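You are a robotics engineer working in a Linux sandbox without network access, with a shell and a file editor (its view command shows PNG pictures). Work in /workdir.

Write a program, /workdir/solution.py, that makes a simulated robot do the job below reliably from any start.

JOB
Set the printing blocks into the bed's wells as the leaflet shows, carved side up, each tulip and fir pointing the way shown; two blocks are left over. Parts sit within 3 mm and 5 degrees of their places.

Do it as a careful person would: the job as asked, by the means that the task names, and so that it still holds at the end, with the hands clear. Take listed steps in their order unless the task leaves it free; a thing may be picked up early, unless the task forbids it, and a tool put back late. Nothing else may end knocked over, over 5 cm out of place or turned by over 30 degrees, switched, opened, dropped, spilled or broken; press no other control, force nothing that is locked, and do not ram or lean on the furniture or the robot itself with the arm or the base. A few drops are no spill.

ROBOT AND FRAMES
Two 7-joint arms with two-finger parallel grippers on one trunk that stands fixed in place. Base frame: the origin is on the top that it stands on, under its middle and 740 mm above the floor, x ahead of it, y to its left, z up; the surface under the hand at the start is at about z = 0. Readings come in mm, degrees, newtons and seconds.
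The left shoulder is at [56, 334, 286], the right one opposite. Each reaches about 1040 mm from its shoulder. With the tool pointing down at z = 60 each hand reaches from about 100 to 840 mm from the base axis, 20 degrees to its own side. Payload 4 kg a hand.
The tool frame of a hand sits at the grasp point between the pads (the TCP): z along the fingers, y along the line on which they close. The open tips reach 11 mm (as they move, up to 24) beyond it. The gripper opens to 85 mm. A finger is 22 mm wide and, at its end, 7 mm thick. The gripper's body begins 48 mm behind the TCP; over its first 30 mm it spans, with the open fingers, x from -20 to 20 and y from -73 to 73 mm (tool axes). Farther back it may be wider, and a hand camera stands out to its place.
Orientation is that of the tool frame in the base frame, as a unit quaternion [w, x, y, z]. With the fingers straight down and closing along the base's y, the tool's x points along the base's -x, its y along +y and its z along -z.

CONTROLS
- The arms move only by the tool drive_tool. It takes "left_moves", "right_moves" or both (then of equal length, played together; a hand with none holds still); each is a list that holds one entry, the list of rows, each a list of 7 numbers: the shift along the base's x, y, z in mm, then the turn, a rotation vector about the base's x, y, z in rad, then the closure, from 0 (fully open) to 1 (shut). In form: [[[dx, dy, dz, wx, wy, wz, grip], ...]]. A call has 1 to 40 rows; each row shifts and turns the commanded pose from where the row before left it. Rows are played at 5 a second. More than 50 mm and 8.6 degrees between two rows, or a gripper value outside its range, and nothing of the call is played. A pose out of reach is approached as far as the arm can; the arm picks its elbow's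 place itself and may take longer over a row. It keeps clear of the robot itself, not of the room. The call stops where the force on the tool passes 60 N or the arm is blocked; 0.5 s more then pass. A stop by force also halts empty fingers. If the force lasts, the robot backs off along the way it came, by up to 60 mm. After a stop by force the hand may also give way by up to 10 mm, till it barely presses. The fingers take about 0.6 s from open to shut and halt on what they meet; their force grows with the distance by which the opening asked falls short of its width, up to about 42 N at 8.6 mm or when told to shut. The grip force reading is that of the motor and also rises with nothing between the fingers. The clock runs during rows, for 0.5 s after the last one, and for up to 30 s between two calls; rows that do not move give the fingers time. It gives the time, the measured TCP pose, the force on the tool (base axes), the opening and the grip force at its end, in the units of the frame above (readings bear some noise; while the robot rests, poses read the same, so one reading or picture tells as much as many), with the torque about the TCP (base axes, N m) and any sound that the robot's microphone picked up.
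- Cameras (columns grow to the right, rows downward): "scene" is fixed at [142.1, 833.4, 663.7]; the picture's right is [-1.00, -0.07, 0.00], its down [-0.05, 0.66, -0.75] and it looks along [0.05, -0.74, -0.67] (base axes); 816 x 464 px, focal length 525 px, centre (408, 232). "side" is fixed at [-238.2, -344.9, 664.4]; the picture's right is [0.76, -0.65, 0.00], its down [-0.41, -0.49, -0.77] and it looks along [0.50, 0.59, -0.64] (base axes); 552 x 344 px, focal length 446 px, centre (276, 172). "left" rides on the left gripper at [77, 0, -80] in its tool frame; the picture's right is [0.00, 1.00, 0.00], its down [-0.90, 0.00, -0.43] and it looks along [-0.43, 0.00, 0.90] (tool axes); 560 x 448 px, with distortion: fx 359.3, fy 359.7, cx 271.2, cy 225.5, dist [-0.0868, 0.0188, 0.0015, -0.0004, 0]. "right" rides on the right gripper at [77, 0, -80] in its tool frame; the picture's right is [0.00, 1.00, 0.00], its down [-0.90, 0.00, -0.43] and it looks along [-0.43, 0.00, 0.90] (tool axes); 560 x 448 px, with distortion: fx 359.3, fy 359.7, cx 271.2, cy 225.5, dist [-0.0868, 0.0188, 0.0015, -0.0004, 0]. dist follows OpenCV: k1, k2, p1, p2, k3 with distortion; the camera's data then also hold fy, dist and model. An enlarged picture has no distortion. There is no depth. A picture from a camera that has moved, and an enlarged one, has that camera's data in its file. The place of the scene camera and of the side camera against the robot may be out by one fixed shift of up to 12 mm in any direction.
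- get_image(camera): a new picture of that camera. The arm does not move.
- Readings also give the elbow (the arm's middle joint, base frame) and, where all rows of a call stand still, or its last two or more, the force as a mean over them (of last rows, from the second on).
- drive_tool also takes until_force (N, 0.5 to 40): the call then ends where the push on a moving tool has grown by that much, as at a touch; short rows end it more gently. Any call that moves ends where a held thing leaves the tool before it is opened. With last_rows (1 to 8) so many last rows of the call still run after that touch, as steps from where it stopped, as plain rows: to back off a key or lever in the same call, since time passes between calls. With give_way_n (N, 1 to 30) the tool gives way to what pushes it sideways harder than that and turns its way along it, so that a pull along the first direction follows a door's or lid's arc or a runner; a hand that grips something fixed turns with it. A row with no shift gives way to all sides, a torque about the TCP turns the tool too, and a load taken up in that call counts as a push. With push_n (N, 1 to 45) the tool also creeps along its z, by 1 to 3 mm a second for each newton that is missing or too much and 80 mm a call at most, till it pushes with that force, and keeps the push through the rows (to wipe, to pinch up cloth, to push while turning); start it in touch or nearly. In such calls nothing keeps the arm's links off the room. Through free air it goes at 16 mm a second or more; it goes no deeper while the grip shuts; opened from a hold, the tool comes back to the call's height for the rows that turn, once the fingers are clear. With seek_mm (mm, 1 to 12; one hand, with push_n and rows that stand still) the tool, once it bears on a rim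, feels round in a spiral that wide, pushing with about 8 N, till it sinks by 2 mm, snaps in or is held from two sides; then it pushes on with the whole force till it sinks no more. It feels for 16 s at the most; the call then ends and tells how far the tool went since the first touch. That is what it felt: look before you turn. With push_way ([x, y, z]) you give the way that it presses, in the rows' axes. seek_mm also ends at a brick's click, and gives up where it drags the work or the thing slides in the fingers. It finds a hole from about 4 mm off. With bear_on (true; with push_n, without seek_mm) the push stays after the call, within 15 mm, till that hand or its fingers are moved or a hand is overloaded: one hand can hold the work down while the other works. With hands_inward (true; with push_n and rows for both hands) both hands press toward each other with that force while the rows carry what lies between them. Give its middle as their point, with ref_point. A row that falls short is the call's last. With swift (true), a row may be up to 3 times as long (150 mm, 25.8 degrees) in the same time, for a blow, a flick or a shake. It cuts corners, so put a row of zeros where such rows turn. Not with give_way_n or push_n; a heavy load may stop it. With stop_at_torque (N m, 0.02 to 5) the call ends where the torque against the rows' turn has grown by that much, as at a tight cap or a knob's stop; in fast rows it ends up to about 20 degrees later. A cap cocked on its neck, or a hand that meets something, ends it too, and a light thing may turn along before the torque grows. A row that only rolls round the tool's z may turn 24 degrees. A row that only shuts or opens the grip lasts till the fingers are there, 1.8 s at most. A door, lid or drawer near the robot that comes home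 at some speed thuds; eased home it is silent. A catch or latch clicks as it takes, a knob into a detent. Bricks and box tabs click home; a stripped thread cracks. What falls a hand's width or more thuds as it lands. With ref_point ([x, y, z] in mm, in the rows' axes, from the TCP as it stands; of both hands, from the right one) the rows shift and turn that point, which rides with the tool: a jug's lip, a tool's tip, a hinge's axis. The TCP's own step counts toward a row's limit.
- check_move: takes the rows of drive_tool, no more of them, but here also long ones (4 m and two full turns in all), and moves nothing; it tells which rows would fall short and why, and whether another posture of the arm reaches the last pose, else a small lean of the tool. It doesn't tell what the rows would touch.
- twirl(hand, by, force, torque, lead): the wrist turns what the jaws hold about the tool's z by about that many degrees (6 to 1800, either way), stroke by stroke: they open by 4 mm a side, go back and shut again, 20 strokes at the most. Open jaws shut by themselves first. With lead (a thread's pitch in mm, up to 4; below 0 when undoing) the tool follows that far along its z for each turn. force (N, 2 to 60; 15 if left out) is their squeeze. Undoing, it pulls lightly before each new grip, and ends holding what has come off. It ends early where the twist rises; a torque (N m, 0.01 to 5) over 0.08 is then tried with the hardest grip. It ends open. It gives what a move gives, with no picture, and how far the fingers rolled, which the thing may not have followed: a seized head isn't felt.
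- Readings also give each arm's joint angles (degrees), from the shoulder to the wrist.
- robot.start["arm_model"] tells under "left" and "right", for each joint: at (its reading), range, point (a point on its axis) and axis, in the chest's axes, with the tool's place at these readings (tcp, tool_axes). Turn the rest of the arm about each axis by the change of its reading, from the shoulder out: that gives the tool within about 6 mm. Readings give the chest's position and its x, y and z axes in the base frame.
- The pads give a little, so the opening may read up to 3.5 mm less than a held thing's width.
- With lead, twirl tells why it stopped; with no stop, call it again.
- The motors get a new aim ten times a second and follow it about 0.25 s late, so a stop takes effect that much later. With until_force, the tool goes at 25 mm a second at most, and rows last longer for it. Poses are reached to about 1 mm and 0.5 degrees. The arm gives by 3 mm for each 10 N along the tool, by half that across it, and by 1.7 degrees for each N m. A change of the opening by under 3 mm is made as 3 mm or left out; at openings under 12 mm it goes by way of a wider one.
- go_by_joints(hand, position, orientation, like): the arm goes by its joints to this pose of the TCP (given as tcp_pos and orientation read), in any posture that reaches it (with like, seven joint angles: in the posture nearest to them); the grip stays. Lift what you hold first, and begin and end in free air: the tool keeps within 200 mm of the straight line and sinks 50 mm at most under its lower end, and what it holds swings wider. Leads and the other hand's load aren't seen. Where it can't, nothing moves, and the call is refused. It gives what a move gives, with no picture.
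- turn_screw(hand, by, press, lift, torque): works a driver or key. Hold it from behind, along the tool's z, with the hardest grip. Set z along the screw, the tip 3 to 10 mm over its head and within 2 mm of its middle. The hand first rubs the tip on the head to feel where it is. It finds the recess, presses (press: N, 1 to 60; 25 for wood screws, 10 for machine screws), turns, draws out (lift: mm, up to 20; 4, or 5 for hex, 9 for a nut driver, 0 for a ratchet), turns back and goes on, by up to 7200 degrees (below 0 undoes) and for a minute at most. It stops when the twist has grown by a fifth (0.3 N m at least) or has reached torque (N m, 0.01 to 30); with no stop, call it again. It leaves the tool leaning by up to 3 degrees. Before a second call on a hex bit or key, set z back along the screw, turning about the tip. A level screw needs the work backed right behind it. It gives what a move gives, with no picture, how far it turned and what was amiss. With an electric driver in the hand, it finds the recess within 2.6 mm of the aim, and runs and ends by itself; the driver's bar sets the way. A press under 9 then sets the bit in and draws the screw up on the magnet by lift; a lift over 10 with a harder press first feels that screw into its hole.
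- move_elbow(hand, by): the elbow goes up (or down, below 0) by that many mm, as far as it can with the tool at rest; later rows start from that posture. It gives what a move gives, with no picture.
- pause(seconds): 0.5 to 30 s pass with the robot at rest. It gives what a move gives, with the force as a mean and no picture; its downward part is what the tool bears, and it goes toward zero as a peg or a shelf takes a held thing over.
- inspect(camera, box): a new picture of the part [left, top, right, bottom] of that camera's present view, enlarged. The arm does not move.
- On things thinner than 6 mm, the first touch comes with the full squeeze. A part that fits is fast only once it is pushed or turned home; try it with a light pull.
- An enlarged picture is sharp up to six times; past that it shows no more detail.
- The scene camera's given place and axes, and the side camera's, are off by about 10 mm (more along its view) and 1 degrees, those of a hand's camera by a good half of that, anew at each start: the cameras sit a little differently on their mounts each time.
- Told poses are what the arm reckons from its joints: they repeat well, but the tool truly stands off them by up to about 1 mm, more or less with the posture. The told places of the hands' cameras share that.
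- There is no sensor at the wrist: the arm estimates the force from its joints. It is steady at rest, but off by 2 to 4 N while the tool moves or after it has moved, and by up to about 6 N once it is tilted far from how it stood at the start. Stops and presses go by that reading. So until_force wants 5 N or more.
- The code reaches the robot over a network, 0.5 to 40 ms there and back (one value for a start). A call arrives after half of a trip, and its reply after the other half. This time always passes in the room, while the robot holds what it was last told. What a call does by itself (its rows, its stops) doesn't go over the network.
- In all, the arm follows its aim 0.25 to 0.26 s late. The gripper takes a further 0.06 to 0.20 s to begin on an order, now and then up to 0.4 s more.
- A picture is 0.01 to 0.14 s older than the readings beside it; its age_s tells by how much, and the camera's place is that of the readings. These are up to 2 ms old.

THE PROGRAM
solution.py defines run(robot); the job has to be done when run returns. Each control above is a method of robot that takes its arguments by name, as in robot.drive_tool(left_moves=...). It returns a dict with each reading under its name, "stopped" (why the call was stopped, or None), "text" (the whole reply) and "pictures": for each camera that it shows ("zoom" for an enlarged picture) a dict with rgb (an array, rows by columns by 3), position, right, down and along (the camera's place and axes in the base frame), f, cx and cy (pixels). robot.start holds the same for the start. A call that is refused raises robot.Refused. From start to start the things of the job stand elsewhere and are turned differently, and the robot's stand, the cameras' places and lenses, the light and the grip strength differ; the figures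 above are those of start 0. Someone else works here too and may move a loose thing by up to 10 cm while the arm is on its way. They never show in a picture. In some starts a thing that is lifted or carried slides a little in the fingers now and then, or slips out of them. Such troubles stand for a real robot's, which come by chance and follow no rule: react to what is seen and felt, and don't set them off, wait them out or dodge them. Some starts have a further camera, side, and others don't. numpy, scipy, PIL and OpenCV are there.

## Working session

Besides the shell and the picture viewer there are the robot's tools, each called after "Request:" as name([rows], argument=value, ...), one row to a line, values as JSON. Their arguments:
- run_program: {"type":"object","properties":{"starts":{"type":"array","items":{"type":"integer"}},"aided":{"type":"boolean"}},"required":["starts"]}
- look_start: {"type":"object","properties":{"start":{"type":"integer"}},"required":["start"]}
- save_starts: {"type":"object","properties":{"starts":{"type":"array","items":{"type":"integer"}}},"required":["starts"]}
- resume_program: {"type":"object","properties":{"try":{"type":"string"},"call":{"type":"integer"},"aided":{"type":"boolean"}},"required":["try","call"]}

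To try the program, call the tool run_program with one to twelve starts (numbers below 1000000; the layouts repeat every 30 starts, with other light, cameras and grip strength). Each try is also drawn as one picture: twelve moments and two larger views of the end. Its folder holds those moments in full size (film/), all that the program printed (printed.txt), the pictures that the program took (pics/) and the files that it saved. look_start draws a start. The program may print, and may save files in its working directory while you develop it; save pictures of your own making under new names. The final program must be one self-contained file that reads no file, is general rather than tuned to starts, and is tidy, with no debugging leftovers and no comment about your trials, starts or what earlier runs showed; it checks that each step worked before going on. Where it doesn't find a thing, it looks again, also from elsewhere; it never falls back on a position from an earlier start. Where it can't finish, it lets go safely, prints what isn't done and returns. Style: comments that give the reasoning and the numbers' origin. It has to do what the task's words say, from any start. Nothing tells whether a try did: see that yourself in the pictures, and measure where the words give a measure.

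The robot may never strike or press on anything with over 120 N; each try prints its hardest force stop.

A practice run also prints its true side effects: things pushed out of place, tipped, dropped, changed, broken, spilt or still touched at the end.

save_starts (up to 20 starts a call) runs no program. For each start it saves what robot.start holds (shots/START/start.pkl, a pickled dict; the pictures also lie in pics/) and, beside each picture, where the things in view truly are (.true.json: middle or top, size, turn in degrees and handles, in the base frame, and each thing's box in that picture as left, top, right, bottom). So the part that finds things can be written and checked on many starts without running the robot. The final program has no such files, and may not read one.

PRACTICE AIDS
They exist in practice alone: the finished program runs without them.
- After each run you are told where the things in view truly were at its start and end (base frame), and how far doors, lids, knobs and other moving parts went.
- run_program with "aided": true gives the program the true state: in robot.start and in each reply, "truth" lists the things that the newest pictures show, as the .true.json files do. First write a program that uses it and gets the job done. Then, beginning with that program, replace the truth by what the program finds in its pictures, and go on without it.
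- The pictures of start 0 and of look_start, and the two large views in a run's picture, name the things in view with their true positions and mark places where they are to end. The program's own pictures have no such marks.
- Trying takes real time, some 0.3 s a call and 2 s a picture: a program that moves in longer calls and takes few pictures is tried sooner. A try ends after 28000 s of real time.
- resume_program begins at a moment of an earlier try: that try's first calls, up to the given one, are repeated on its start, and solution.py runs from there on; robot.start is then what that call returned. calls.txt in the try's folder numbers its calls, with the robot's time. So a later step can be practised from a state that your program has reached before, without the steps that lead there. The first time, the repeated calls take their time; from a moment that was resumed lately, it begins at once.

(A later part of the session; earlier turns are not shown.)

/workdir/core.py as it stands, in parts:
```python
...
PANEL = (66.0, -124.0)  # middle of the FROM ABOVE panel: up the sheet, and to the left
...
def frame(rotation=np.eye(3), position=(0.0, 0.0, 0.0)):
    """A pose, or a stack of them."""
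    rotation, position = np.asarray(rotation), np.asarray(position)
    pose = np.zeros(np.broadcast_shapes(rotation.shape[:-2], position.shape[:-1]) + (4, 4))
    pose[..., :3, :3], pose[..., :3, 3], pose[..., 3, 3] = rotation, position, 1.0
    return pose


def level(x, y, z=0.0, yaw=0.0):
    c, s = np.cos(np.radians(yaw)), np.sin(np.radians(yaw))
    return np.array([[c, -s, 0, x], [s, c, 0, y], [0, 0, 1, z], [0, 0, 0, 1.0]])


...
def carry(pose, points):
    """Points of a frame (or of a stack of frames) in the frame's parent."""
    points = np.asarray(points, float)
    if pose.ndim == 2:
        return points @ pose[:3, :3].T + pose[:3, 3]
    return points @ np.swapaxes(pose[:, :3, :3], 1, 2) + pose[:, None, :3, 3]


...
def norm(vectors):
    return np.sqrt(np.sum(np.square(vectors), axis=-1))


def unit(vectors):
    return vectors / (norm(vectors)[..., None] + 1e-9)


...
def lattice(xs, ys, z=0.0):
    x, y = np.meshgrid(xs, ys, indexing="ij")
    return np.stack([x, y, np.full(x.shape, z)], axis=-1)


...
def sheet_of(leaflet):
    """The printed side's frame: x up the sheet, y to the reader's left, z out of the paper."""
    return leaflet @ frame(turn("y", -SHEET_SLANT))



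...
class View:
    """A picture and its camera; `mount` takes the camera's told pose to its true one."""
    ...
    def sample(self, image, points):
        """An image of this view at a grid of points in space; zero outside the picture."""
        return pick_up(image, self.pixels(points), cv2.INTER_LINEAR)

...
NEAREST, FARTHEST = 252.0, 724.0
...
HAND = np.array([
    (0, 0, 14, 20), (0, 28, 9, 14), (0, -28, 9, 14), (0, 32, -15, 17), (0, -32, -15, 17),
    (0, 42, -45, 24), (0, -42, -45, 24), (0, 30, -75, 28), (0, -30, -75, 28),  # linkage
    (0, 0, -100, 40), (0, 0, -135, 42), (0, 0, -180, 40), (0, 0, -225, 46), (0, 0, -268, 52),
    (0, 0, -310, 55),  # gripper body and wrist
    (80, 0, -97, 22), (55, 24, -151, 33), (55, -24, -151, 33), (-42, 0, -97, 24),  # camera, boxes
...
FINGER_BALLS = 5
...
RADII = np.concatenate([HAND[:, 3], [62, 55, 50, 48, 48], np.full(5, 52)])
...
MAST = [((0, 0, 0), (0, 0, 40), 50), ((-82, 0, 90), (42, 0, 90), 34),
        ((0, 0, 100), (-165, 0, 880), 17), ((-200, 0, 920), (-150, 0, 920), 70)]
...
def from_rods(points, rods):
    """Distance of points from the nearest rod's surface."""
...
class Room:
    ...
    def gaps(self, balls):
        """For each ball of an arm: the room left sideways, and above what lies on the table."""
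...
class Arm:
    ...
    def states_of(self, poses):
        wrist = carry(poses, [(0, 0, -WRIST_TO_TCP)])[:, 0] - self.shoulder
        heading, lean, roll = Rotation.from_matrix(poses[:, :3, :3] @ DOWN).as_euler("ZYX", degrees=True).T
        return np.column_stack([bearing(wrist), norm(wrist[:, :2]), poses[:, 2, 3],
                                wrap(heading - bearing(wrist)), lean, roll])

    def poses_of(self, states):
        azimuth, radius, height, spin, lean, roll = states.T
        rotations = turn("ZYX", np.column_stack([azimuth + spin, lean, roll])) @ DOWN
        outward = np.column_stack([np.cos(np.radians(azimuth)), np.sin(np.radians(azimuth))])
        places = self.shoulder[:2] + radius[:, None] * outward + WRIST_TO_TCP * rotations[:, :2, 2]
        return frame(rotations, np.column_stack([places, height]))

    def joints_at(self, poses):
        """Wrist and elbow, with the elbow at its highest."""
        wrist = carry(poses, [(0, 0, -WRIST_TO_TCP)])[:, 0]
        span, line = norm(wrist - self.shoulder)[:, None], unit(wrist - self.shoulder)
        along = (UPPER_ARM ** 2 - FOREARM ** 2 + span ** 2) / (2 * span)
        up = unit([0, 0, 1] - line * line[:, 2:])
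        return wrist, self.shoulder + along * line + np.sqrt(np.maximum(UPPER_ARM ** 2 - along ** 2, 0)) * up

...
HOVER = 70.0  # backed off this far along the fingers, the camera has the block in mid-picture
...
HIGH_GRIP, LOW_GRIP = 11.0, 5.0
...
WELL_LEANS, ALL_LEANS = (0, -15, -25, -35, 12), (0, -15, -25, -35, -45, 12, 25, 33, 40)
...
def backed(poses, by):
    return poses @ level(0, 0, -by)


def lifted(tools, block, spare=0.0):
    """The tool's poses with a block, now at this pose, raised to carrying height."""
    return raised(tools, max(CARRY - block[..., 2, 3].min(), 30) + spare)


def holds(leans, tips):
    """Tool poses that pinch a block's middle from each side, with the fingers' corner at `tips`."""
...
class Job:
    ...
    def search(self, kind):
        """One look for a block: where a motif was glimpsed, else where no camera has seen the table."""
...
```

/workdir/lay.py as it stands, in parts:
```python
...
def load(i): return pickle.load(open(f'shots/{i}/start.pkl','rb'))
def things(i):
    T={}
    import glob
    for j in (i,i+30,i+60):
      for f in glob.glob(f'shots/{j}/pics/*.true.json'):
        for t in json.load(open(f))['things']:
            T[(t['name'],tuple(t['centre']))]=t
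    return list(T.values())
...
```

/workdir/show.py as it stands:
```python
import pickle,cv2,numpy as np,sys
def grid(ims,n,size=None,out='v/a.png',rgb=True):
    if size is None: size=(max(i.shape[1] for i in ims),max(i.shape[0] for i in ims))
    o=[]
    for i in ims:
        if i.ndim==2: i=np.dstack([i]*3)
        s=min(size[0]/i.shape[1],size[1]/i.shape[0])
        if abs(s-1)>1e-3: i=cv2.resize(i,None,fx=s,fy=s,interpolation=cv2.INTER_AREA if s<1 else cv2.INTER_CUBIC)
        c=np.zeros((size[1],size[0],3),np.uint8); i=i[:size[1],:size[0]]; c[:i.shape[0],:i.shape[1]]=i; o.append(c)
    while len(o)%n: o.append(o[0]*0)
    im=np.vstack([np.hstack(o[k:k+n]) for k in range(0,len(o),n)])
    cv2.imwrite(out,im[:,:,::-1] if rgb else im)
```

View /workdir/runs/008_start0/film.png

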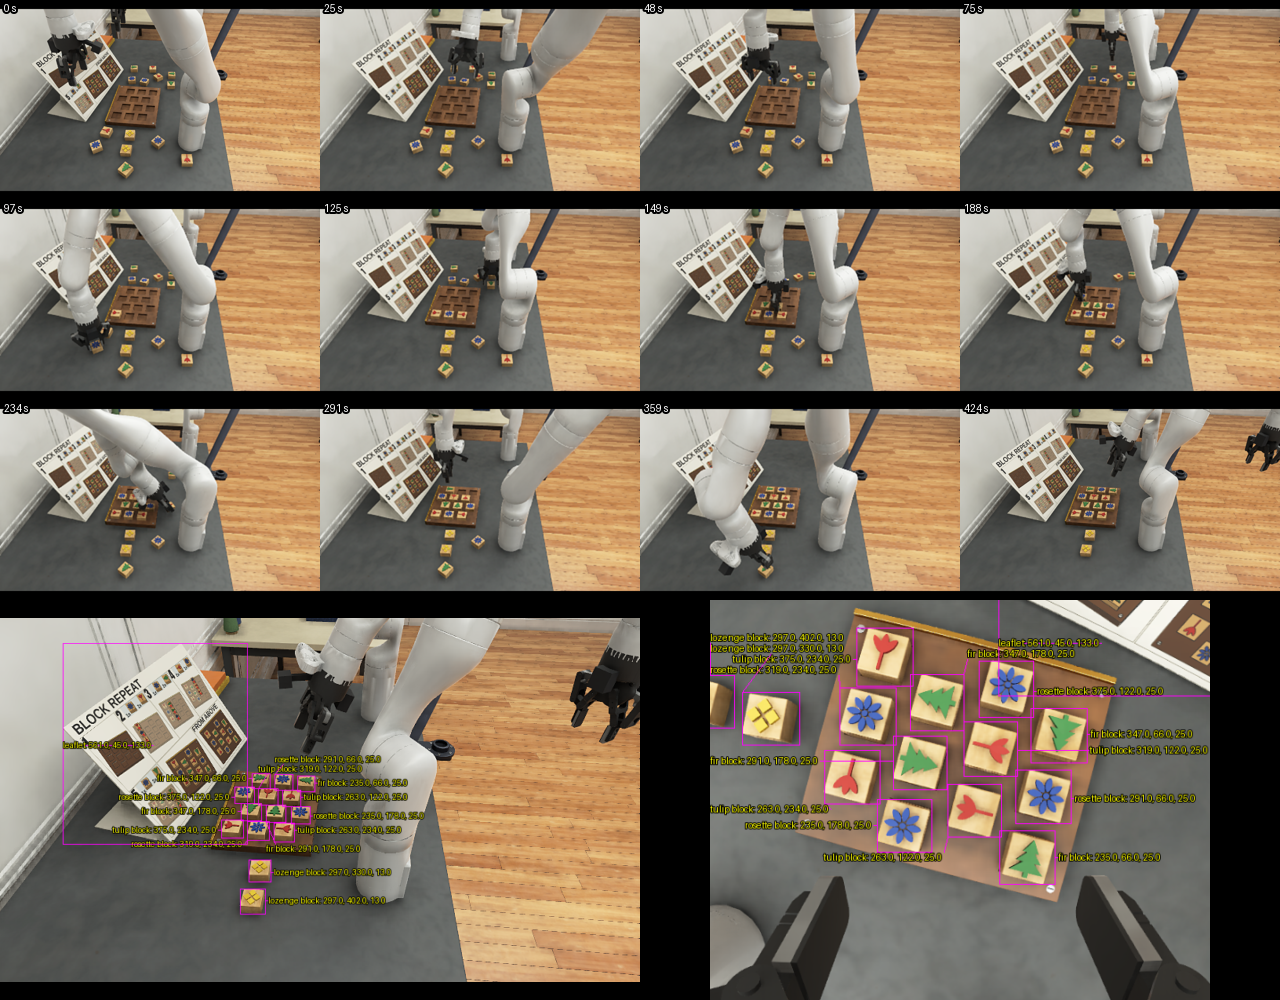

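```bash
cd /workdir && tail -n +131 runs/008_start0/dev.txt | grep -v -E "notice|pic[0-9]|fit_bed" | awk '$1>195' | cut -c1-215 | awk '{k=$0; sub(/^ *[0-9.]+ +#[0-9]+/,"",k); gsub(/[0-9]+/,"",k); if($3=="CHECK" && seen[k]++>1) next; print}' | head -120
```

```text
 196.6   #149 drive left 4 {'until_force': 12} [224.3 -75.4  32.9] q [ 76  40  13 108 -15  33  -5] F [ 1  2 -1] w 55.6  
 197.7   #150 drive left 1  [224.3 -75.1  34. ] q [ 76  40  13 108 -15  33  -5] F [2 2 0] w 38.0  
 202.7   #151 drive left 22  [319.2 122.   89.1] q [ 78  32  54 127 -42  41 -84] F [0 1 0] w 38.0  
 202.7 measure_held change [-0.1  0.4 -0.  -0.   0.  -0.1]
 203.9   #153 drive left 3  [319.  122.7  60.4] q [ 74  36  49 128 -48  37 -79] F [1 1 0] w 38.0  
 205.2   #154 drive left 3 {'until_force': 20} [319.2 121.6  45.7] q [ 72  38  46 129 -51  34 -77] F [-1  2  7] w 38.0  
 206.5   #155 drive left 1  [319.2 121.8  45.6] q [ 72  37  46 129 -51  34 -77] F [-1  1  0] w 46.8  
 207.8   #156 drive left 4  [319.3 121.9 113.4] q [ 81  30  58 125 -36  45 -89] F [0 2 0] w 46.8  
 207.8 sits_in 7 True share 0.96 err [ 0.  -0.   0.8 -0.   0.2 -0.2]
 207.8 plan_for well 8: none
 209.8   #158 move_ left 0 {'hand': 'left', 'by': 39.739193735920594} [319.4 121.8 113.2] q [  62   22   31  124  -18   38 -109] F [0 1 1] w 46.8  
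 213.8   #160 drive left 13  [154.3 402.  256.2] q [  92   20  125  129    3   78 -129] F [ 0  1 -1] w 85.2  
 213.8 look_at [ 74.9 423.6  26. ] d340
 213.8 plan_for well 8 tulip cost 86 left from (73.2 422.2 -0.0 y93.6 t0.0) to (150.0 150.0 0.0 y30.0 t0.0) st [ 90. 270.  30.   4.  33.  -0.] open 56
 217.1   #162 move_ left 0 {'hand': 'left', 'by': 34.41150035037822} [155.2 401.9 255.8] q [ 120   10  142  129    9   79 -145] F [-1  1 -1] w 85.2  
 220.7   #164 drive left 15  [ 69.7 468.9  88.9] q [ 61 -35 147 133  17  52 -22] F [1 0 0] w 56.4  
 222.3   #166 move_ left 0 {'hand': 'left', 'by': 24.92908965346612} [ 69.8 469.2  89. ] q [ 70 -32 160 133  10  51 -13] F [ 1  0 -1] w 56.4  
 225.7   #168 drive left 4 {'until_force': 12} [ 72.9 430.7  29.4] q [ 70 -44 159 141  24  34 -28] F [ 0  0 -2] w 56.4  
 226.8   #169 drive left 1  [ 72.8 431.1  29.4] q [ 70 -44 159 141  24  34 -28] F [ 1  1 -1] w 38.0  
 229.8   #170 drive left 12  [157.1 154.   85.9] q [160 -40 129 142   5  29 -63] F [0 1 0] w 38.0  
 230.9   #171 drive left 3  [157.6 155.1  64.2] q [163 -44 134 143   8  24 -63] F [-1  0  0] w 38.0  
 233.2   #172 drive left 3 {'until_force': 8} [157.8 154.2  29.5] q [168 -50 141 143  12  18 -63] F [0 1 1] w 38.0 STOP stopped in row 3 (left hand): the force on the tool changed by as much as was asked; the comman
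 234.2   #173 drive left 1  [157.7 154.2  29.4] q [168 -50 141 143  12  18 -63] F [-1  0  0] w 56.8  
 235.5   #174 drive left 4  [190.9 173.5  89.1] q [155 -40 130 137   7  36 -60] F [-1  0 -1] w 56.8  
 235.5 plan_for well 8 tulip cost 23 left from (149.7 149.9 -0.0 y30.0 t0.0) to (263.3 122.6 12.0 y89.9 t0.0) st [-63. 269.  35.   3.  12.   0.] open 56
 237.8   #176 move_ left 0 {'hand': 'left', 'by': 52.585858259089036} [190.3 173.1  88.5] q [175 -31 160 137 -19  40 -27] F [0 2 0] w 56.8  
 237.8   #177 CHECK left hand would fall short: row 12, 13, 14, 15, 16 (row 12: joint 1 at its end (1 is at the shoulder); short by 8.0 mm and 7.0 degrees; another posture of the arm reaches the last pose)
 237.8   #178 CHECK left hand would fall short: row 13, 14, 15, 16 (row 13: joint 1 at its end (1 is at the shoulder); short by 16.0 mm and 7.0 degrees; another posture of the arm reaches the last pose)
 237.8   #179 CHECK left hand would fall short: row 11, 12, 13, 14, 15, 16 (row 11: joint 1 at its end (1 is at the shoulder); short by 3.0 mm and 2.0 degrees; another posture of the arm reaches the last pose)
 237.8   #180 CHECK left hand would fall short: row 11, 12, 13, 14, 15, 16 (row 11: joint 1 at its end (1 is at the shoulder); short by 33.0 mm and 7.0 degrees; another posture of the arm reaches the last pose)
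 237.8   #181 CHECK left hand would fall short: row 12, 13, 14, 15, 16 (row 12: joint 1 at its end (1 is at the shoulder); short by 11.0 mm and 7.0 degrees; another posture of the arm reaches the last pose)
 238.9   #182 move_ left 0 {'hand': 'left', 'by': 15.168640657257129} [190.3 173.1  88.5] q [175 -31 160 137 -19  40 -27] F [ 0  2 -1] w 56.8  
 238.9   #186 CHECK left hand would fall short: row 13, 14, 15, 16 (row 13: joint 1 at its end (1 is at the shoulder); short by 11.0 mm and 5.0 degrees; another posture of the arm reaches the last pose)
 240.0   #188 move_ left 0 {'hand': 'left', 'by': 15.168640657257129} [190.3 173.1  88.5] q [175 -31 160 137 -19  40 -27] F [ 0  1 -1] w 56.8  
 240.0 find_route TROUBLE the left arm found no way
 240.0 take TROUBLE the left arm found no way
 240.0 plan_for well 8 tulip cost 39 right from (149.7 149.9 -0.0 y30.0 t0.0) to (263.1 121.3 12.0 y90.3 t0.0) st [  79.  488.   33. -139.    0.    0.] open 56
 242.5   #194 move_ right 0 {'hand': 'right', 'by': 56.55755252773588} [-165.2 -720.   250.5] q [-100   23   30   90  -12   70   11] F [ 0 -1  0] w 85.2  
 248.4   #196 drive left 25  [-258.6  647.8  249.3] q [ 20 -24 148  90  13  69  -9] F [0 2 0] w 56.8  
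 256.5   #198 drive right 38  [150.  150.5 102.9] q [  73   38  -10   94    8   49 -146] F [0 0 0] w 56.4  
 260.0   #201 drive right 4 {'until_force': 12} [149.3 150.1  33.9] q [  74   44   -8   97    9   39 -146] F [0 1 1] w 56.0  
 261.6   #202 drive right 1  [149.4 150.2  33.9] q [  74   44   -8   97    9   39 -146] F [0 1 1] w 38.0  
 264.6   #203 drive right 12  [262.9 121.2  88.5] q [ 50  42 -25  93  22  50 -84] F [-1  2  0] w 38.0  
 264.6 measure_held change [-0.3  0.1  0.   0.   0.  -0. ]
 265.8   #205 drive right 3  [262.  121.7  61. ] q [ 51  45 -25  95  24  46 -86] F [0 0 0] w 38.0  
 267.1   #206 drive right 3 {'until_force': 20} [262.9 122.4  45.9] q [ 51  46 -24  94  25  45 -86] F [ 0 -1  6] w 38.0  
 268.6   #207 drive right 1  [262.9 122.3  45.8] q [ 51  46 -24  94  25  45 -86] F [0 1 1] w 46.8  
 269.9   #208 drive right 4  [263.1 122.7 113.6] q [ 50  40 -26  91  21  54 -83] F [ 0 -1 -1] w 46.8  
 269.9 sits_in 8 True share 1.00 err [ 0.5 -0.   0.8  0.1  1.2  0.5]
 269.9 plan_for well 9 fir cost 29 right from (151.2 -102.4 0.0 y5.2 t0.0) to (347.4 65.7 12.0 y-179.7 t0.0) st [ 68. 246.  33. -63.   0.  -0.] open 56
 272.6   #211 drive right 8  [ 150.6 -102.3  103.1] q [ 42  17 -32 138  19  28 -84] F [-1  1  1] w 55.6  
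 276.1   #214 drive right 4 {'until_force': 12} [ 150.9 -103.1   33.2] q [ 59  30 -11 143  34  10 -97] F [1 0 1] w 55.6  
 277.1   #215 drive right 1  [ 150.9 -102.6   33.4] q [ 59  30 -11 143  34  10 -97] F [1 1 1] w 38.0  
 283.0   #216 drive right 27  [347.7  65.2  89. ] q [ 18  60 -69  94  59  70  79] F [0 0 1] w 38.0  
 283.0 measure_held change [-0.4 -0.4  0.1  0.1  0.1  0.2]
 284.4   #218 drive right 3  [346.4  66.7  60.4] q [ 19  63 -67  95  62  68  78] F [ 0  0 -1] w 38.0  
 285.7   #219 drive right 3 {'until_force': 20} [346.9  66.6  45.1] q [ 19  64 -66  96  64  66  76] F [ 0 -2  6] w 38.0  
 287.2   #220 drive right 1  [346.8  66.6  45.1] q [ 19  64 -66  96  64  66  76] F [0 0 0] w 46.8  
 288.6   #221 drive right 4  [346.8  67.4 113.2] q [ 18  58 -70  92  57  72  81] F [-1  0  0] w 46.8  
 288.6 sits_in 9 True share 1.00 err [ 0.2 -1.1  0.7  1.6  1.4 -0.4]
 288.6 plan_for well 10 rosette cost 18 right from (183.3 352.9 -0.0 y-129.0 t0.0) to (291.4 65.4 12.0 y-89.7 t0.0) st [ 73. 658.  35.  68. -15.   0.] open 56
 291.2   #223 move_ right 0 {'hand': 'right', 'by': 119.02232658611706} [346.6  67.  112.7] q [ 41  38 -21  93  16  51 112] F [0 2 1] w 46.8  
 293.7   #225 drive right 10  [200.6 339.  102.3] q [ 66  59 -16  52   0  64  68] F [1 0 0] w 55.6  
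 297.3   #228 drive right 4 {'until_force': 12} [187.1 351.   35.5] q [ 67  65 -16  51   1  60  69] F [ 2 -1  1] w 55.6  
 298.9   #229 drive right 1  [187.4 350.4  35.8] q [ 67  65 -16  51   1  59  69] F [1 0 0] w 38.0  
 301.6   #230 drive right 11  [295.   65.4  91.8] q [ 34  44 -28  91   8  57 119] F [0 0 0] w 38.0  
 301.6 measure_held change [-0.3  0.   0.   0.  -0.1  0.2]
 302.9   #232 drive right 3  [296.8  66.2  62. ] q [ 35  47 -27  92   9  53 118] F [1 0 2] w 38.0  
 304.5   #233 drive right 3 {'until_force': 20} [296.6  66.2  54.2] q [ 35  48 -27  92  10  52 118] F [0 0 2] w 38.0 STOP stopped in row 3 (right hand): the force on the tool changed by as much as was asked; the com
 322.0   #234 drive right 3 {'push_n': 10, 'seek_mm': 4, 'push_way': [0, 0, -1]} [296.1  66.5  47.9] q [ 35  50 -28  92  12  52 118] F [  3 -12  11] w 38.4  [-0.7, 0.1, -0.1]
 323.8   #235 drive right 1  [296.   66.5  47.9] q [ 35  50 -28  92  12  52 118] F [0 0 1] w 46.0  
 325.2   #236 drive right 4  [310.6  72.2 111.8] q [ 34  45 -31  86  12  63 120] F [0 0 0] w 46.0  
 325.2 sits_in 10 True share 0.98 err [-0.   0.8 -0.1 -1.7  0.4 -0. ]
 325.2 plan_for well 11 fir cost 33 left from (282.8 479.0 0.0 y59.0 t0.0) to (235.2 66.6 12.0 y-0.1 t0.0) st [ 34. 268.  33. 115.   0.  -0.] open 56
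 329.7   #239 drive left 18  [282.6 478.7 103.1] q [ 115  -19  148  136   20   30 -132] F [0 1 0] w 56.8  
 331.4   #241 move_ right 0 {'hand': 'right', 'by': 29.478724162217873} [310.4  72.  111.8] q [ 45  42 -11  86  -3  62 132] F [-1  0  0] w 46.0  
 336.3   #243 drive right 21  [ 467.6 -596.   227.2] q [-14  29  35  87 -23  69  90] F [1 1 1] w 46.0  
 341.0   #244 drive right 20  [ -56.5 -763.9  249.2] q [-62  36  73  92 -35  79  34] F [1 0 0] w 46.0  
 341.0   #245 CHECK left hand would fall short: row 13, 14, 15, 16, 17 (row 13: joint 1, 7 at its end (1 is at the shoulder); short by 33.0 mm and 4.0 degrees; another posture of the arm reaches the last pose)
 341.0   #246 CHECK left hand would fall short: row 13, 14, 15, 16, 17 (row 13: joint 1, 7 at its end (1 is at the shoulder); short by 19.0 mm and 2.0 degrees; another posture of the arm reaches the last pose)
 342.1   #250 move_ left 0 {'hand': 'left', 'by': 14.293468097222444} [282.7 479.2 103.2] q [ 115  -19  148  136   20   30 -132] F [0 1 0] w 56.8  
 342.1   #253 CHECK left hand would fall short: row 12, 13, 14, 15, 16, 17 (row 12: joint 1, 7 at its end (1 is at the shoulder); short by 8.0 mm and 1.0 degrees; another posture of the arm reaches the last pose)
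 342.1   #255 CHECK left hand would fall short: row 14, 15, 16, 17 (row 14: joint 1, 7 at its end (1 is at the shoulder); short by 39.0 mm and 2.0 degrees; another posture of the arm reaches the last pose)
 343.3   #256 move_ left 0 {'hand': 'left', 'by': 14.298638976892676} [282.7 479.2 103.2] q [ 115  -19  148  136   20   30 -132] F [0 1 0] w 56.8  
 343.3   #259 CHECK left hand would fall short: row 12, 13, 14, 15, 16, 17 (row 12: joint 1, 7 at its end (1 is at the shoulder); short by 12.0 mm and 2.0 degrees; another posture of the arm reaches the last pose)
 343.3   #260 CHECK left hand would fall short: row 14, 15, 16, 17 (row 14: joint 1, 7 at its end (1 is at the shoulder); short by 37.0 mm and 5.0 degrees; another posture of the arm reaches the last pose)
 343.3 find_route TROUBLE the left arm found no way
 343.3 take TROUBLE the left arm found no way
 343.3 plan_for well 11 fir cost 13 left from (282.2 479.8 0.0 y58.9 t0.0) to (235.2 66.6 12.0 y-0.1 t0.0) st [ 48. 247.  35. 100.  12.   0.] open 56
 345.0   #263 drive left 4  [266.4 488.7 104. ] q [  86  -20  133  141    8   22 -107] F [1 1 0] w 56.8  
 345.0   #265 CHECK left hand would fall short: row 15, 16, 17 (row 15: joint 1, 7 at its end (1 is at the shoulder); short by 42.0 mm and 5.0 degrees; another posture of the arm reaches the last pose)
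 345.0   #266 CHECK left hand would fall short: row 15, 16, 17 (row 15: joint 1, 7 at its end (1 is at the shoulder); short by 40.0 mm and 4.0 degrees; another posture of the arm reaches the last pose)
 346.9   #270 move_ left 0 {'hand': 'left', 'by': 19.96628176449906} [266.9 488.8 104.2] q [ 93 -18 143 141  -2  22 -96] F [0 1 0] w 56.8  
 348.0   #276 move_ left 0 {'hand': 'left', 'by': 14.894157426876859} [266.8 488.6 104.1] q [ 93 -18 143 141  -2  22 -96] F [0 1 0] w 56.8  
 348.0 find_route TROUBLE the left arm found no way
 348.0 take TROUBLE the left arm found no way
 348.0 plan_for well 11 fir cost 21 left from (282.2 479.8 0.0 y58.9 t0.0) to (235.2 66.6 12.0 y-0.1 t0.0) st [ 34. 268.  33.  25.  -0.  -0.] open 56
 351.7   #283 drive left 14  [282.4 480.1 103. ] q [103 -23 132 136  32  33 -56] F [ 1  1 -1] w 56.8  
 353.2   #285 move_ left 0 {'hand': 'left', 'by': 22.67230436898751} [282.6 480.1 103.1] q [113 -19 146 136  21  30 -44] F [0 2 0] w 56.8  
 353.2   #286 CHECK left hand would fall short: row 15, 16, 17 (row 15: joint 1 at its end (1 is at the shoulder); short by 42.0 mm and 5.0 degrees; another posture of the arm reaches the last pose)
 353.2   #287 CHECK left hand would fall short: row 15, 16, 17 (row 15: joint 1 at its end (1 is at the shoulder); short by 39.0 mm and 5.0 degrees; another posture of the arm reaches the last pose)
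 354.3   #291 move_ left 0 {'hand': 'left', 'by': 14.786690622496508} [282.4 480.1 103. ] q [113 -19 146 136  21  30 -44] F [0 2 0] w 56.8  
 354.3   #295 CHECK left hand would fall short: row 15, 16 (row 15: joint 1 at its end (1 is at the shoulder); short by 41.0 mm and 6.0 degrees; another posture of the arm reaches the last pose)
 355.6   #297 move_ left 0 {'hand': 'left', 'by': 15.093347773657115} [282.5 480.1 103. ] q [116 -19 149 136  19  30 -41] F [0 2 0] w 56.8  
 355.6   #298 CHECK left hand would fall short: row 15, 16 (row 15: joint 1 at its end (1 is at the shoulder); short by 41.0 mm and 5.0 degrees; another posture of the arm reaches the last pose)
 355.6 find_route TROUBLE the left arm found no way
 355.6 take TROUBLE the left arm found no way
 355.6 plan_for well 11 fir cost 14 left from (282.4 479.6 0.1 y58.9 t0.0) to (235.2 66.6 12.0 y-0.1 t0.0) st [ 39. 331.  35.  20.  12.  -0.] open 56
 357.4   #304 drive left 4  [291.2 495.2 103.1] q [111 -28 146 124  15  45 -34] F [-1  1  0] w 56.8  
 359.0   #311 move_ left 0 {'hand': 'left', 'by': 19.601295287915832} [291.7 495.3 103.4] q [118 -26 157 124   8  44 -26] F [0 1 0] w 56.8  
 360.2   #317 move_ left 0 {'hand': 'left', 'by': 13.991835756910291} [291.6 495.1 103.2] q [118 -26 157 124   8  44 -26] F [0 1 0] w 56.8  
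 360.2 find_route TROUBLE the left arm found no way
 360.2 take TROUBLE the left arm found no way
 360.2 plan_for well 11 fir cost 21 left from (282.6 480.0 0.0 y58.9 t0.0) to (235.2 66.6 12.0 y-0.1 t0.0) st [ 34. 269.  33. -65.  -0.  -0.] open 56
 363.8   #324 drive left 14  [282.3 480.4 103.9] q [102 -23 129 137  35  33  31] F [-1  1  2] w 56.8  
 365.5   #326 move_ left 0 {'hand': 'left', 'by': 24.73951197893723} [282.7 480.5 103.8] q [114 -19 147 136  22  30  46] F [0 1 2] w 56.8  
 366.6   #332 move_ left 0 {'hand': 'left', 'by': 13.843050976543054} [282.5 480.5 103.7] q [114 -19 147 136  22  30  46] F [0 1 2] w 56.8  
 367.8   #338 move_ left 0 {'hand': 'left', 'by': 14.73955711844394} [282.5 480.5 103.7] q [114 -19 147 136  22  30  46] F [0 1 2] w 56.8  
 367.8 find_route TROUBLE the left arm found no way
 367.8 take TROUBLE the left arm found no way
```

```bash
cd /workdir && head -c 900 runs/008_start0/calls.txt; echo; grep -B6 -A3 "was missed" runs/008_start0/dev.txt | cut -c1-330; ls runs/008_start0 | head; du -sh runs/008_start0; df -h /workdir | tail -1
```

```text
1 0.5 s check_move
2 3.6 s drive_tool
3 3.7 s get_image
4 3.7 s check_move
5 6.1 s drive_tool
6 6.1 s get_image
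7 7.7 s move_elbow
8 7.7 s check_move
9 9.5 s drive_tool
10 9.6 s get_image
11 11.7 s move_elbow
12 13.1 s move_elbow
13 14.4 s move_elbow
14 15.0 s check_move
15 20.1 s drive_tool
16 25.2 s drive_tool
17 25.3 s check_move
18 28.8 s drive_tool
19 28.8 s get_image
20 31.3 s move_elbow
21 31.5 s check_move
22 39.9 s drive_tool
23 39.9 s check_move
24 47.6 s drive_tool
25 47.6 s get_image
26 47.7 s check_move
27 50.6 s drive_tool
28 50.7 s get_image
29 52.3 s move_elbow
30 52.3 s check_move
31 54.2 s drive_tool
32 54.3 s get_image
33 54.3 s check_move
34 56.8 s drive_tool
35 56.8 s get_image
36 57.6 s check_move
37 63.7 s drive_tool
38 63.7 s get_image
39 66.8 s move_elbow
40 66.9 s check_move
41 68.4 s drive_tool
42 68.5 s get_image
43 69.0 s check_move
44 70.6 s drive_tool
45 70
 152.9   #113 pic26 left
 152.9 notice r(360.1 -36.0 0.0 y101.5 t0.0) r(291.7 -27.4 0.0 y165.1 t0.0) | known 8 hints [('l', 411, 213), ('t', 75, 424), ('l', 412, 141), ('l', 412, 186), ('l', 411, 241), ('l', 412, 243), ('l', 411, 257), ('l', 411, 246), ('l', 412, 205)]
 156.6   #115 drive left 4 {'until_force': 12} [295.3 -27.9  35.4] q [ 64  45  19 100 -26  50 -14] F [0 0 0] w 55.6  
 157.7   #116 drive left 1  [295.4 -28.   35.4] q [ 64  45  19 100 -26  50 -14] F [0 0 0] w 0.0  
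 159.0   #117 drive left 1  [295.4 -28.   35.4] q [ 64  45  19 100 -26  50 -14] F [0 0 0] w 56.0  
 160.4   #118 drive left 4  [310.2 -31.4 103.8] q [ 65  39  23  95 -23  61 -16] F [0 1 0] w 56.0  
 160.4 take TROUBLE the rosette block was missed
 160.4 plan_for well 5 rosette cost 13 left from (360.1 -36.0 0.0 y101.5 t0.0) to (235.3 178.6 12.0 y89.9 t0.0) st [-44. 508.  35.  55.  12.  -0.] open 56
 162.2   #120 drive left 6  [377.6 -32.5 103.7] q [ 59  42  28  90 -30  64 -32] F [-1  1  0] w 56.0  
 162.2   #121 pic27 left
calls.txt
dev.txt
film
film.png
log.pkl
pics
printed.txt
solution.py
66M	runs/008_start0
/dev/vda        252G  1.8G   80G   3% /
```

```bash
cd /workdir && cat > t6.py <<'E'
from core import *
from lay import load
import re,time
np.set_printoptions(precision=0,suppress=True,linewidth=200)
s=load(0)
class R:
    def __init__(s,st): s.start=st
job=Job(R(s)); arms={a.name:a for a in job.arms}
def fk(h,q):
    m=s['arm_model'][h]; T=frame(position=s['chest position']); ax=[];pt=[]
    for a,p,u in zip(np.radians(np.array(q)-m['at']),np.array(m['point']),np.array(m['axis'])):
        ax.append(T[:3,:3]@u); pt.append(carry(T,p)); Rm=Rotation.from_rotvec(unit(u)*a).as_matrix(); T=T@frame(Rm,p-Rm@p)
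    T=T@frame(np.array(m['tool_axes']).T,m['tcp']); ax=np.array(ax); pt=np.array(pt)
    return T,np.vstack([np.cross(ax,T[:3,3]-pt).T/1000,ax.T]),pt
def swivel(h,q):
    T,J,pt=fk(h,q); a=arms[h]; w,e=a.joints_at(T[None]); line=unit(w[0]-a.shoulder); c=a.shoulder+line*((e[0]-a.shoulder)@line); u=unit(e[0]-c); v=np.cross(line,u)
    return np.degrees(np.arctan2((pt[3]-c)@v,(pt[3]-c)@u))
last={h:np.array(s[h+'_joint angles']) for h in arms}; D=[]
for l in open('runs/008_start0/dev.txt'):
    m=re.search(r'#(\d+) (drive|move_) (left|right) (\d+) .*q \[(.*?)\]',l)
    if not m: continue
    h=m[3]; q=np.array(m[5].split(),float)
    if m[2]=='drive' and int(m[4])>5: D.append((m[1],h,int(m[4]),last[h],q))
    last[h]=q
def sim(h,q0,q1,W=np.ones(7),k=0,rest=None):
    a=arms[h]; A,B=fk(h,q0)[0],fk(h,q1)[0]; e=a.states_of(np.array([A,B])); q=q0.copy()
    P=a.poses_of(e[0]+np.linspace(0,1,30)[:,None]*(e[1]-e[0]))
    for p in list(P[1:])+[P[-1]]:
        T,J,_=fk(h,q); err=np.r_[(p[:3,3]-T[:3,3])/1000,Rotation.from_matrix(p[:3,:3]@T[:3,:3].T).as_rotvec()]
        Jw=J*W; q+=np.degrees(W*(Jw.T@np.linalg.solve(Jw@Jw.T+1e-5*np.eye(6),err)))
    return q
if __name__=='__main__':
  for n,h,rows,q0,q1 in D[:46]:
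    q=sim(h,q0,q1); print(n,h[0],rows,'sw %4.0f -> %4.0f  model %4.0f'%(swivel(h,q0),swivel(h,q1),swivel(h,q)),q1,q-q1)
E
python t6.py
```

```text
2 r 13 sw    0 ->   -3  model   -3 [ 40.  22.   9. 110. -39.  47. 100.] [ 0.  0.  1.  0. -0.  0.  0.]
5 r 9 sw   -3 ->  -24  model  -16 [ 92.  32.  45.  93. -23.  65.  18.] [ -8.  -3. -13.  -0.   8.  -2.  -7.]
9 r 6 sw  -12 ->   -3  model   -4 [ 73.  22.  11. 112. -23.  24.  32.] [ 0.  0.  1.  0. -1.  0.  1.]
15 l 23 sw  -12 ->    4  model    4 [-63.  17.  15.  94.  -4.  70.  93.] [-0. -0. -0. -0.  0. -0. -0.]
16 l 23 sw    4 ->   32  model   31 [-111.   31.   62.   91.  -28.   75.   27.] [-1. -1. -2. -0.  1. -0. -1.]
18 r 15 sw   -3 ->  -32  model  -33 [ 80.  50.  42.  58. -31.  82. -60.] [ 0.  0.  1.  0. -1.  0.  0.]
22 r 39 sw  -32 ->  -39  model  -36 [-78.  35.  70.  91. -33.  78.  32.] [-1. -1. -3. -0.  2. -1. -2.]
24 l 36 sw   12 ->  -16  model  -16 [-27.  15. -59. 120.  16.  53.  64.] [-0.  0. -0. -0.  0.  0. -0.]
27 l 12 sw  -16 ->   28  model   28 [-39. -22. -43. 142. -28.  47.  44.] [-0. -0. -0. -0. -0.  0.  0.]
31 l 6 sw   14 ->  -16  model  -17 [  9.  17. -49. 115.  16.  54. -22.] [-2.  1. -3. -0.  1.  0. -1.]
34 l 9 sw  -16 ->   -4  model   -7 [  55.    8.  -20.  133.   44.   42. -109.] [-12.   1. -14.  -0.   3.   2.  -3.]
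37 l 28 sw   -4 ->  -58  model  -59 [ 16.  56. -70.  63.  51.  90. 122.] [-0.  0. -1. -0.  1.  0. -0.]
47 l 8 sw  -10 ->  -10  model   -9 [ 60.  42. -12.  86.  10.  54.  99.] [ 0. -0.  1.  0. -1. -0.  0.]
52 l 15 sw  -10 ->    3  model    2 [ 24.  24.  10. 126.  -8.  30.  82.] [-1. -0. -2. -0.  1. -0. -1.]
60 l 7 sw    3 ->    8  model    8 [  3.  26.  19. 120. -14.  37.  81.] [ 0.  0.  0.  0. -0.  0.  0.]
65 l 8 sw    6 ->    2  model    2 [ 27.  19.   9. 135.  -7.  26.  77.] [ 1.  0.  1.  0. -1.  0.  1.]
78 l 7 sw    7 ->    6  model    6 [ 54.  19.  19. 139.   8.  30.  48.] [ 2.  0.  3.  0. -2. -0.  2.]
86 l 8 sw    4 ->    2  model    2 [ 81.  24.   8. 120.  -5.  36.  15.] [ 0.  0.  0.  0. -0.  0.  0.]
91 l 10 sw    2 ->    1  model   -0 [ 32.  24.   5. 127.  -4.  30.  67.] [-3.  0. -3. -0.  3. -0. -3.]
99 l 10 sw    0 ->    3  model    3 [60. 46.  6. 76. -5. 59. 30.] [ 0.  0.  1.  0. -0.  0.  0.]
104 l 15 sw    3 ->   10  model   10 [ 57.  21.  30. 136. -22.  28.  -8.] [ 0.  0.  0.  0. -0.  0.  0.]
112 l 7 sw    9 ->   13  model   13 [ 65.  39.  23.  95. -23.  62. -17.] [-0. -0. -1. -0.  0. -0. -0.]
120 l 6 sw   13 ->   18  model   18 [ 59.  42.  28.  90. -30.  64. -32.] [ 1.  0.  1.  0. -1.  0.  0.]
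125 l 9 sw   17 ->    9  model   10 [ 53.  22.  27. 135. -25.  39.  -5.] [ 0.  0.  0.  0. -0.  0.  0.]
133 l 9 sw   10 ->   15  model   15 [ 78.  38.  26.  96. -20.  50. -27.] [-0. -0. -1. -0.  0. -0. -0.]
138 l 9 sw   14 ->   13  model   13 [ 53.  30.  28. 118. -22.  37. -10.] [ 0.  0.  1.  0. -0.  0.  0.]
146 l 9 sw   13 ->    8  model    7 [ 79.  32.  16. 106. -13.  44.  -8.] [-0. -0. -0. -0.  0. -0. -0.]
151 l 22 sw    7 ->   26  model   26 [ 78.  32.  54. 127. -42.  41. -84.] [ 0.  0.  0.  0. -0.  0.  0.]
160 l 13 sw   11 ->   29  model  -17 [  92.   20.  125.  129.    3.   78. -129.] [-37. -34. -71.  -0.  13.   6. -45.]
164 l 15 sw   13 ->  -19  model   -7 [ 61. -35. 147. 133.  17.  52. -22.] [ 14.   4.  20.  -0. -10.  -2.  15.]
170 l 12 sw  -16 ->  -31  model  -31 [160. -40. 129. 142.   5.  29. -63.] [-0. -0. -0.  0.  0.  0. -0.]
196 l 25 sw  -10 ->  -13  model   19 [ 20. -24. 148.  90.  13.  69.  -9.] [ 46.  -1.  68.  -2. -29.   2.  27.]
198 r 38 sw  -12 ->    8  model    3 [  73.   38.  -10.   94.    8.   49. -146.] [ 5. -1.  8.  0. -6. -0.  5.]
203 r 12 sw    7 ->   18  model   19 [ 50.  42. -25.  93.  22.  50. -84.] [-1.  0. -2. -0.  1.  0. -1.]
211 r 8 sw   18 ->   11  model   11 [ 42.  17. -32. 138.  19.  28. -84.] [ 0. -0.  0.  0. -0. -0.  0.]
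216 r 27 sw    7 ->   56  model   56 [ 18.  60. -69.  94.  59.  70.  79.] [ 0. -0.  0.  0. -0. -0.  0.]
225 r 10 sw   15 ->   16  model   16 [ 66.  59. -16.  52.   0.  64.  68.] [ 0. -0.  0.  0. -0.  0.  0.]
230 r 11 sw   17 ->   21  model   22 [ 34.  44. -28.  91.   8.  57. 119.] [-1.  0. -1. -0.  1.  0. -1.]
239 l 18 sw  -13 ->  -10  model  -10 [ 115.  -19.  148.  136.   20.   30. -132.] [-0. -0. -1.  0.  0.  0. -1.]
243 r 21 sw    9 ->  -17  model  -17 [-14.  29.  35.  87. -23.  69.  90.] [-1. -0. -1. -0.  1. -0. -1.]
244 r 20 sw  -17 ->  -41  model  -42 [-62.  36.  73.  92. -35.  79.  34.] [ 0.  0.  1.  0. -0.  0.  0.]
283 l 14 sw  -11 ->  -18  model  -19 [103. -23. 132. 136.  32.  33. -56.] [-1. -1. -2.  0.  1.  0. -1.]
324 l 14 sw   -9 ->  -19  model  -16 [102. -23. 129. 137.  35.  33.  31.] [ 3.  1.  4. -0. -3. -1.  4.]
365 l 14 sw  -10 ->  -27  model  -24 [ 94. -28. 117. 137.  43.  37. 111.] [ 2.  2.  3. -0. -3. -2.  3.]
388 l 40 sw  -11 ->   -6  model  -24 [142.  23. -10.  89.   4.  68.  -4.] [152. -52. 140.   2.  19.   3. -15.]
390 r 22 sw  -13 ->    2  model    2 [-28.   2. -21.  99. -20.  63.  55.] [ 0. -0.  0.  0. -0.  0.  0.]
```

```bash
cd /workdir && cat > t7.py <<'E'
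from core import *
from lay import load,things
import pickle,time,sys
np.set_printoptions(precision=0,suppress=True,linewidth=200)
beds=pickle.load(open('beds.pkl','rb'))
class R:
    def __init__(s,st): s.start=st
def parts(self,poses,working):
        balls = self.balls(poses)
        around, above = self.room.gaps(balls)
        body = from_rods(balls, MAST) - RADII - 6
        oth = from_rods(balls, self.other.column) - RADII - 6
        own = from_rods(balls[:, :len(HAND)], self.column) - HAND[:, 3] - 6
        wrist, elbow = self.joints_at(poses)
        span = norm(wrist - self.shoulder)
        return np.array([around.min(axis=1), above[:, FINGER_BALLS * working:].min(axis=1), body[:,:len(HAND)].min(axis=1),body[:,len(HAND):].min(axis=1),oth.min(axis=1),
                       own.min(axis=1), span - NEAREST, FARTHEST - span,160-abs(self.states_of(poses)[:,3])]).T
for i,xy in ((10,(-46,-85)),(20,(-99,-54)),(28,(13,-254)),(7,(-36,-125)),(28,(-68,-170))):
    s=load(i); T=things(i)
    L=[t for t in T if t['name']=='leaflet'][0]; Lt=level(*L['centre'][:2],0,L['yaw']+90)@level(-96,0)
    job=Job(R(s)); job.room.bed=beds[i]; job.room.leaflet=Lt; job.room.margin=15
    b=min(T,key=lambda t:norm(np.array(t['centre'][:2])-xy)); P=level(*b['centre'][:2],0,b['yaw']+90)
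    print(i,b['name'],b['centre'],b['yaw']+90,'   around above mastH mastArm other own near far spin')
    out=[]
    for a in job.arms:
        tools=P@holds(ALL_LEANS,LOW_GRIP)
        m=np.min([parts(a,tools,True),parts(a,backed(tools,HOVER),False),parts(a,lifted(tools,P),False)],axis=0)
        out+=[(r.min(),a.name,st,r) for r,st in zip(m,a.states_of(tools))]
    for o in sorted(out,key=lambda o:-o[0])[:5]: print('  ',o[1],o[2],o[3])
E
python t7.py
```

```text
10 tulip block [-46.0, -85.0, 13.0] 258.0    around above mastH mastArm other own near far spin
   right [113. 267.  27. 145.   0.   0.] [381.  18.  -8.  26. 300. 108.  20. 431.  15.]
   left [-104.  496.   29.    2.   12.    0.] [163.  19.  16. -12.  75. 325. 246. 201. 158.]
   right [ 113.  267.   27. -125.    0.    0.] [363.  18. -17.  26. 305. 117.  20. 431.  35.]
   right [113. 267.  27.  55.   0.   0.] [387.  18. -17.  26. 307. 146.  20. 431. 105.]
   left [-104.  566.   30.    2.   25.    0.] [173.  17.  22. -17.  51. 352. 314. 122. 158.]
20 tulip block [-99.0, -54.0, 13.0] -88.0    around above mastH mastArm other own near far spin
   right [129. 247.  29. -37. -15.  -0.] [381.  19.  -5.  74. 288. 126.  -1. 458. 120.]
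   right [127. 261.  29. 145.  12.   0.] [380.  19.  -5.  60. 314. 118.  13. 444.  15.]
   right [120. 318.  27. -28.   0.   0.] [379.  18. -15.   3. 255. 198.  71. 383. 132.]
   left [-135.  553.   29.  137.  -45.    0.] [121.   6. -17.  38. 231. 324. 301. 134.  20.]
   right [ 145.  472.   29. -143.  -45.    0.] [427.   6. -17.  95. 324. 231. 221. 211.  13.]
28 rosette block [13.0, -254.0, 13.0] 189.0    around above mastH mastArm other own near far spin
   right [170. 258.  29.  19.  40.   0.] [318.   0. 142. 211. 480.   1.   6. 422. 141.]
   left [ -99.  453.   30. -162.   25.    0.] [138.  17.  21.   8.  18. 308. 182. 264.  -2.]
   left [ -96.  520.   29. -165.   12.    0.] [134.  19.  90.  32.  -2. 380. 267. 194.  -5.]
   right [ 172.  278.   29. -163.  -45.    0.] [318.   6. 143. 220. 482.   1.  26. 399.  -5.]
   left [-99. 453.  30.  18. -25.   0.] [138.  17.  21.   8.  -7. 308. 182. 264. 141.]
7 tulip block [-36.0, -127.0, 13.0] 6.0    around above mastH mastArm other own near far spin
   right [ 141.  300.   30. -135.  -25.    0.] [383.  17.  26.  87. 350. 110.  49. 391.  21.]
   right [141. 300.  30.  45.  25.   0.] [383.  17.  26.  87. 360. 121.  49. 391. 115.]
   right [ 133.  265.   29. -127.  -15.   -0.] [371.  19.  25.  80. 340.  98.  16. 427.  30.]
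   left [-94. 451.  29. 100.  12.   0.] [142.  19.  14.  46.  91. 322. 201. 261.  60.]
   right [146. 329.  30.  40.  33.   0.] [383.  13.  28. 100. 363. 125.  77. 360. 120.]
28 tulip block [-68.0, -171.0, 13.0] 170.0    around above mastH mastArm other own near far spin
   left [-97. 516.  29.  87.  12.   0.] [135.  19.  64.  29.  23. 394. 266. 194.  73.]
   left [-95. 518.  29. -95. -15.   0.] [134.  19.  64.  40.  31. 392. 267. 193.  63.]
   right [145. 321.  30.  25.  25.   0.] [323.  17.  63. 103. 402. 123.  70. 365. 135.]
   left [-85. 534.  30.  75.  33.   0.] [126.  13.  61.  93.  13. 398. 282. 176.  85.]
   right [148. 357.  30.  22.  33.   0.] [324.  13.  62. 109. 403. 124. 105. 326. 138.]
```

```bash
cd /workdir && cat > rl.py <<'E'
from core import *
import pickle,glob
from show import grid
np.set_printoptions(precision=2,suppress=True,linewidth=200)
def runlog(n):
    d=glob.glob('runs/%03d_*'%n)[0]; L=pickle.load(open(d+'/log.pkl','rb'))
    L['view']=lambda i:View(L['log'][i]['pic'],L['mounts'].get(L['log'][i]['cam'],np.eye(4)))
    return L
E
python - <<'E'
from rl import *
L=runlog(8); ims=[]
for i in (8,9,10):
    v=L['view'](i); steps=np.arange(-95,95,.5); g=carry(sheet_of(L['leaflet']),lattice(PANEL[0]+steps,PANEL[1]+steps))
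    ims+=[v.rgb,v.sample(v.rgb,g)]
    pal=v.sample(v.rgb.min(axis=2).astype(np.float32),g); dark=(pal<.65*np.percentile(pal,90)).astype(np.uint8); dark=cv2.morphologyEx(dark,cv2.MORPH_OPEN,np.ones((9,9),np.uint8)); ims.append(dark*255)
grid(ims,3,(380,304))
E
```

```text
(no output)
```

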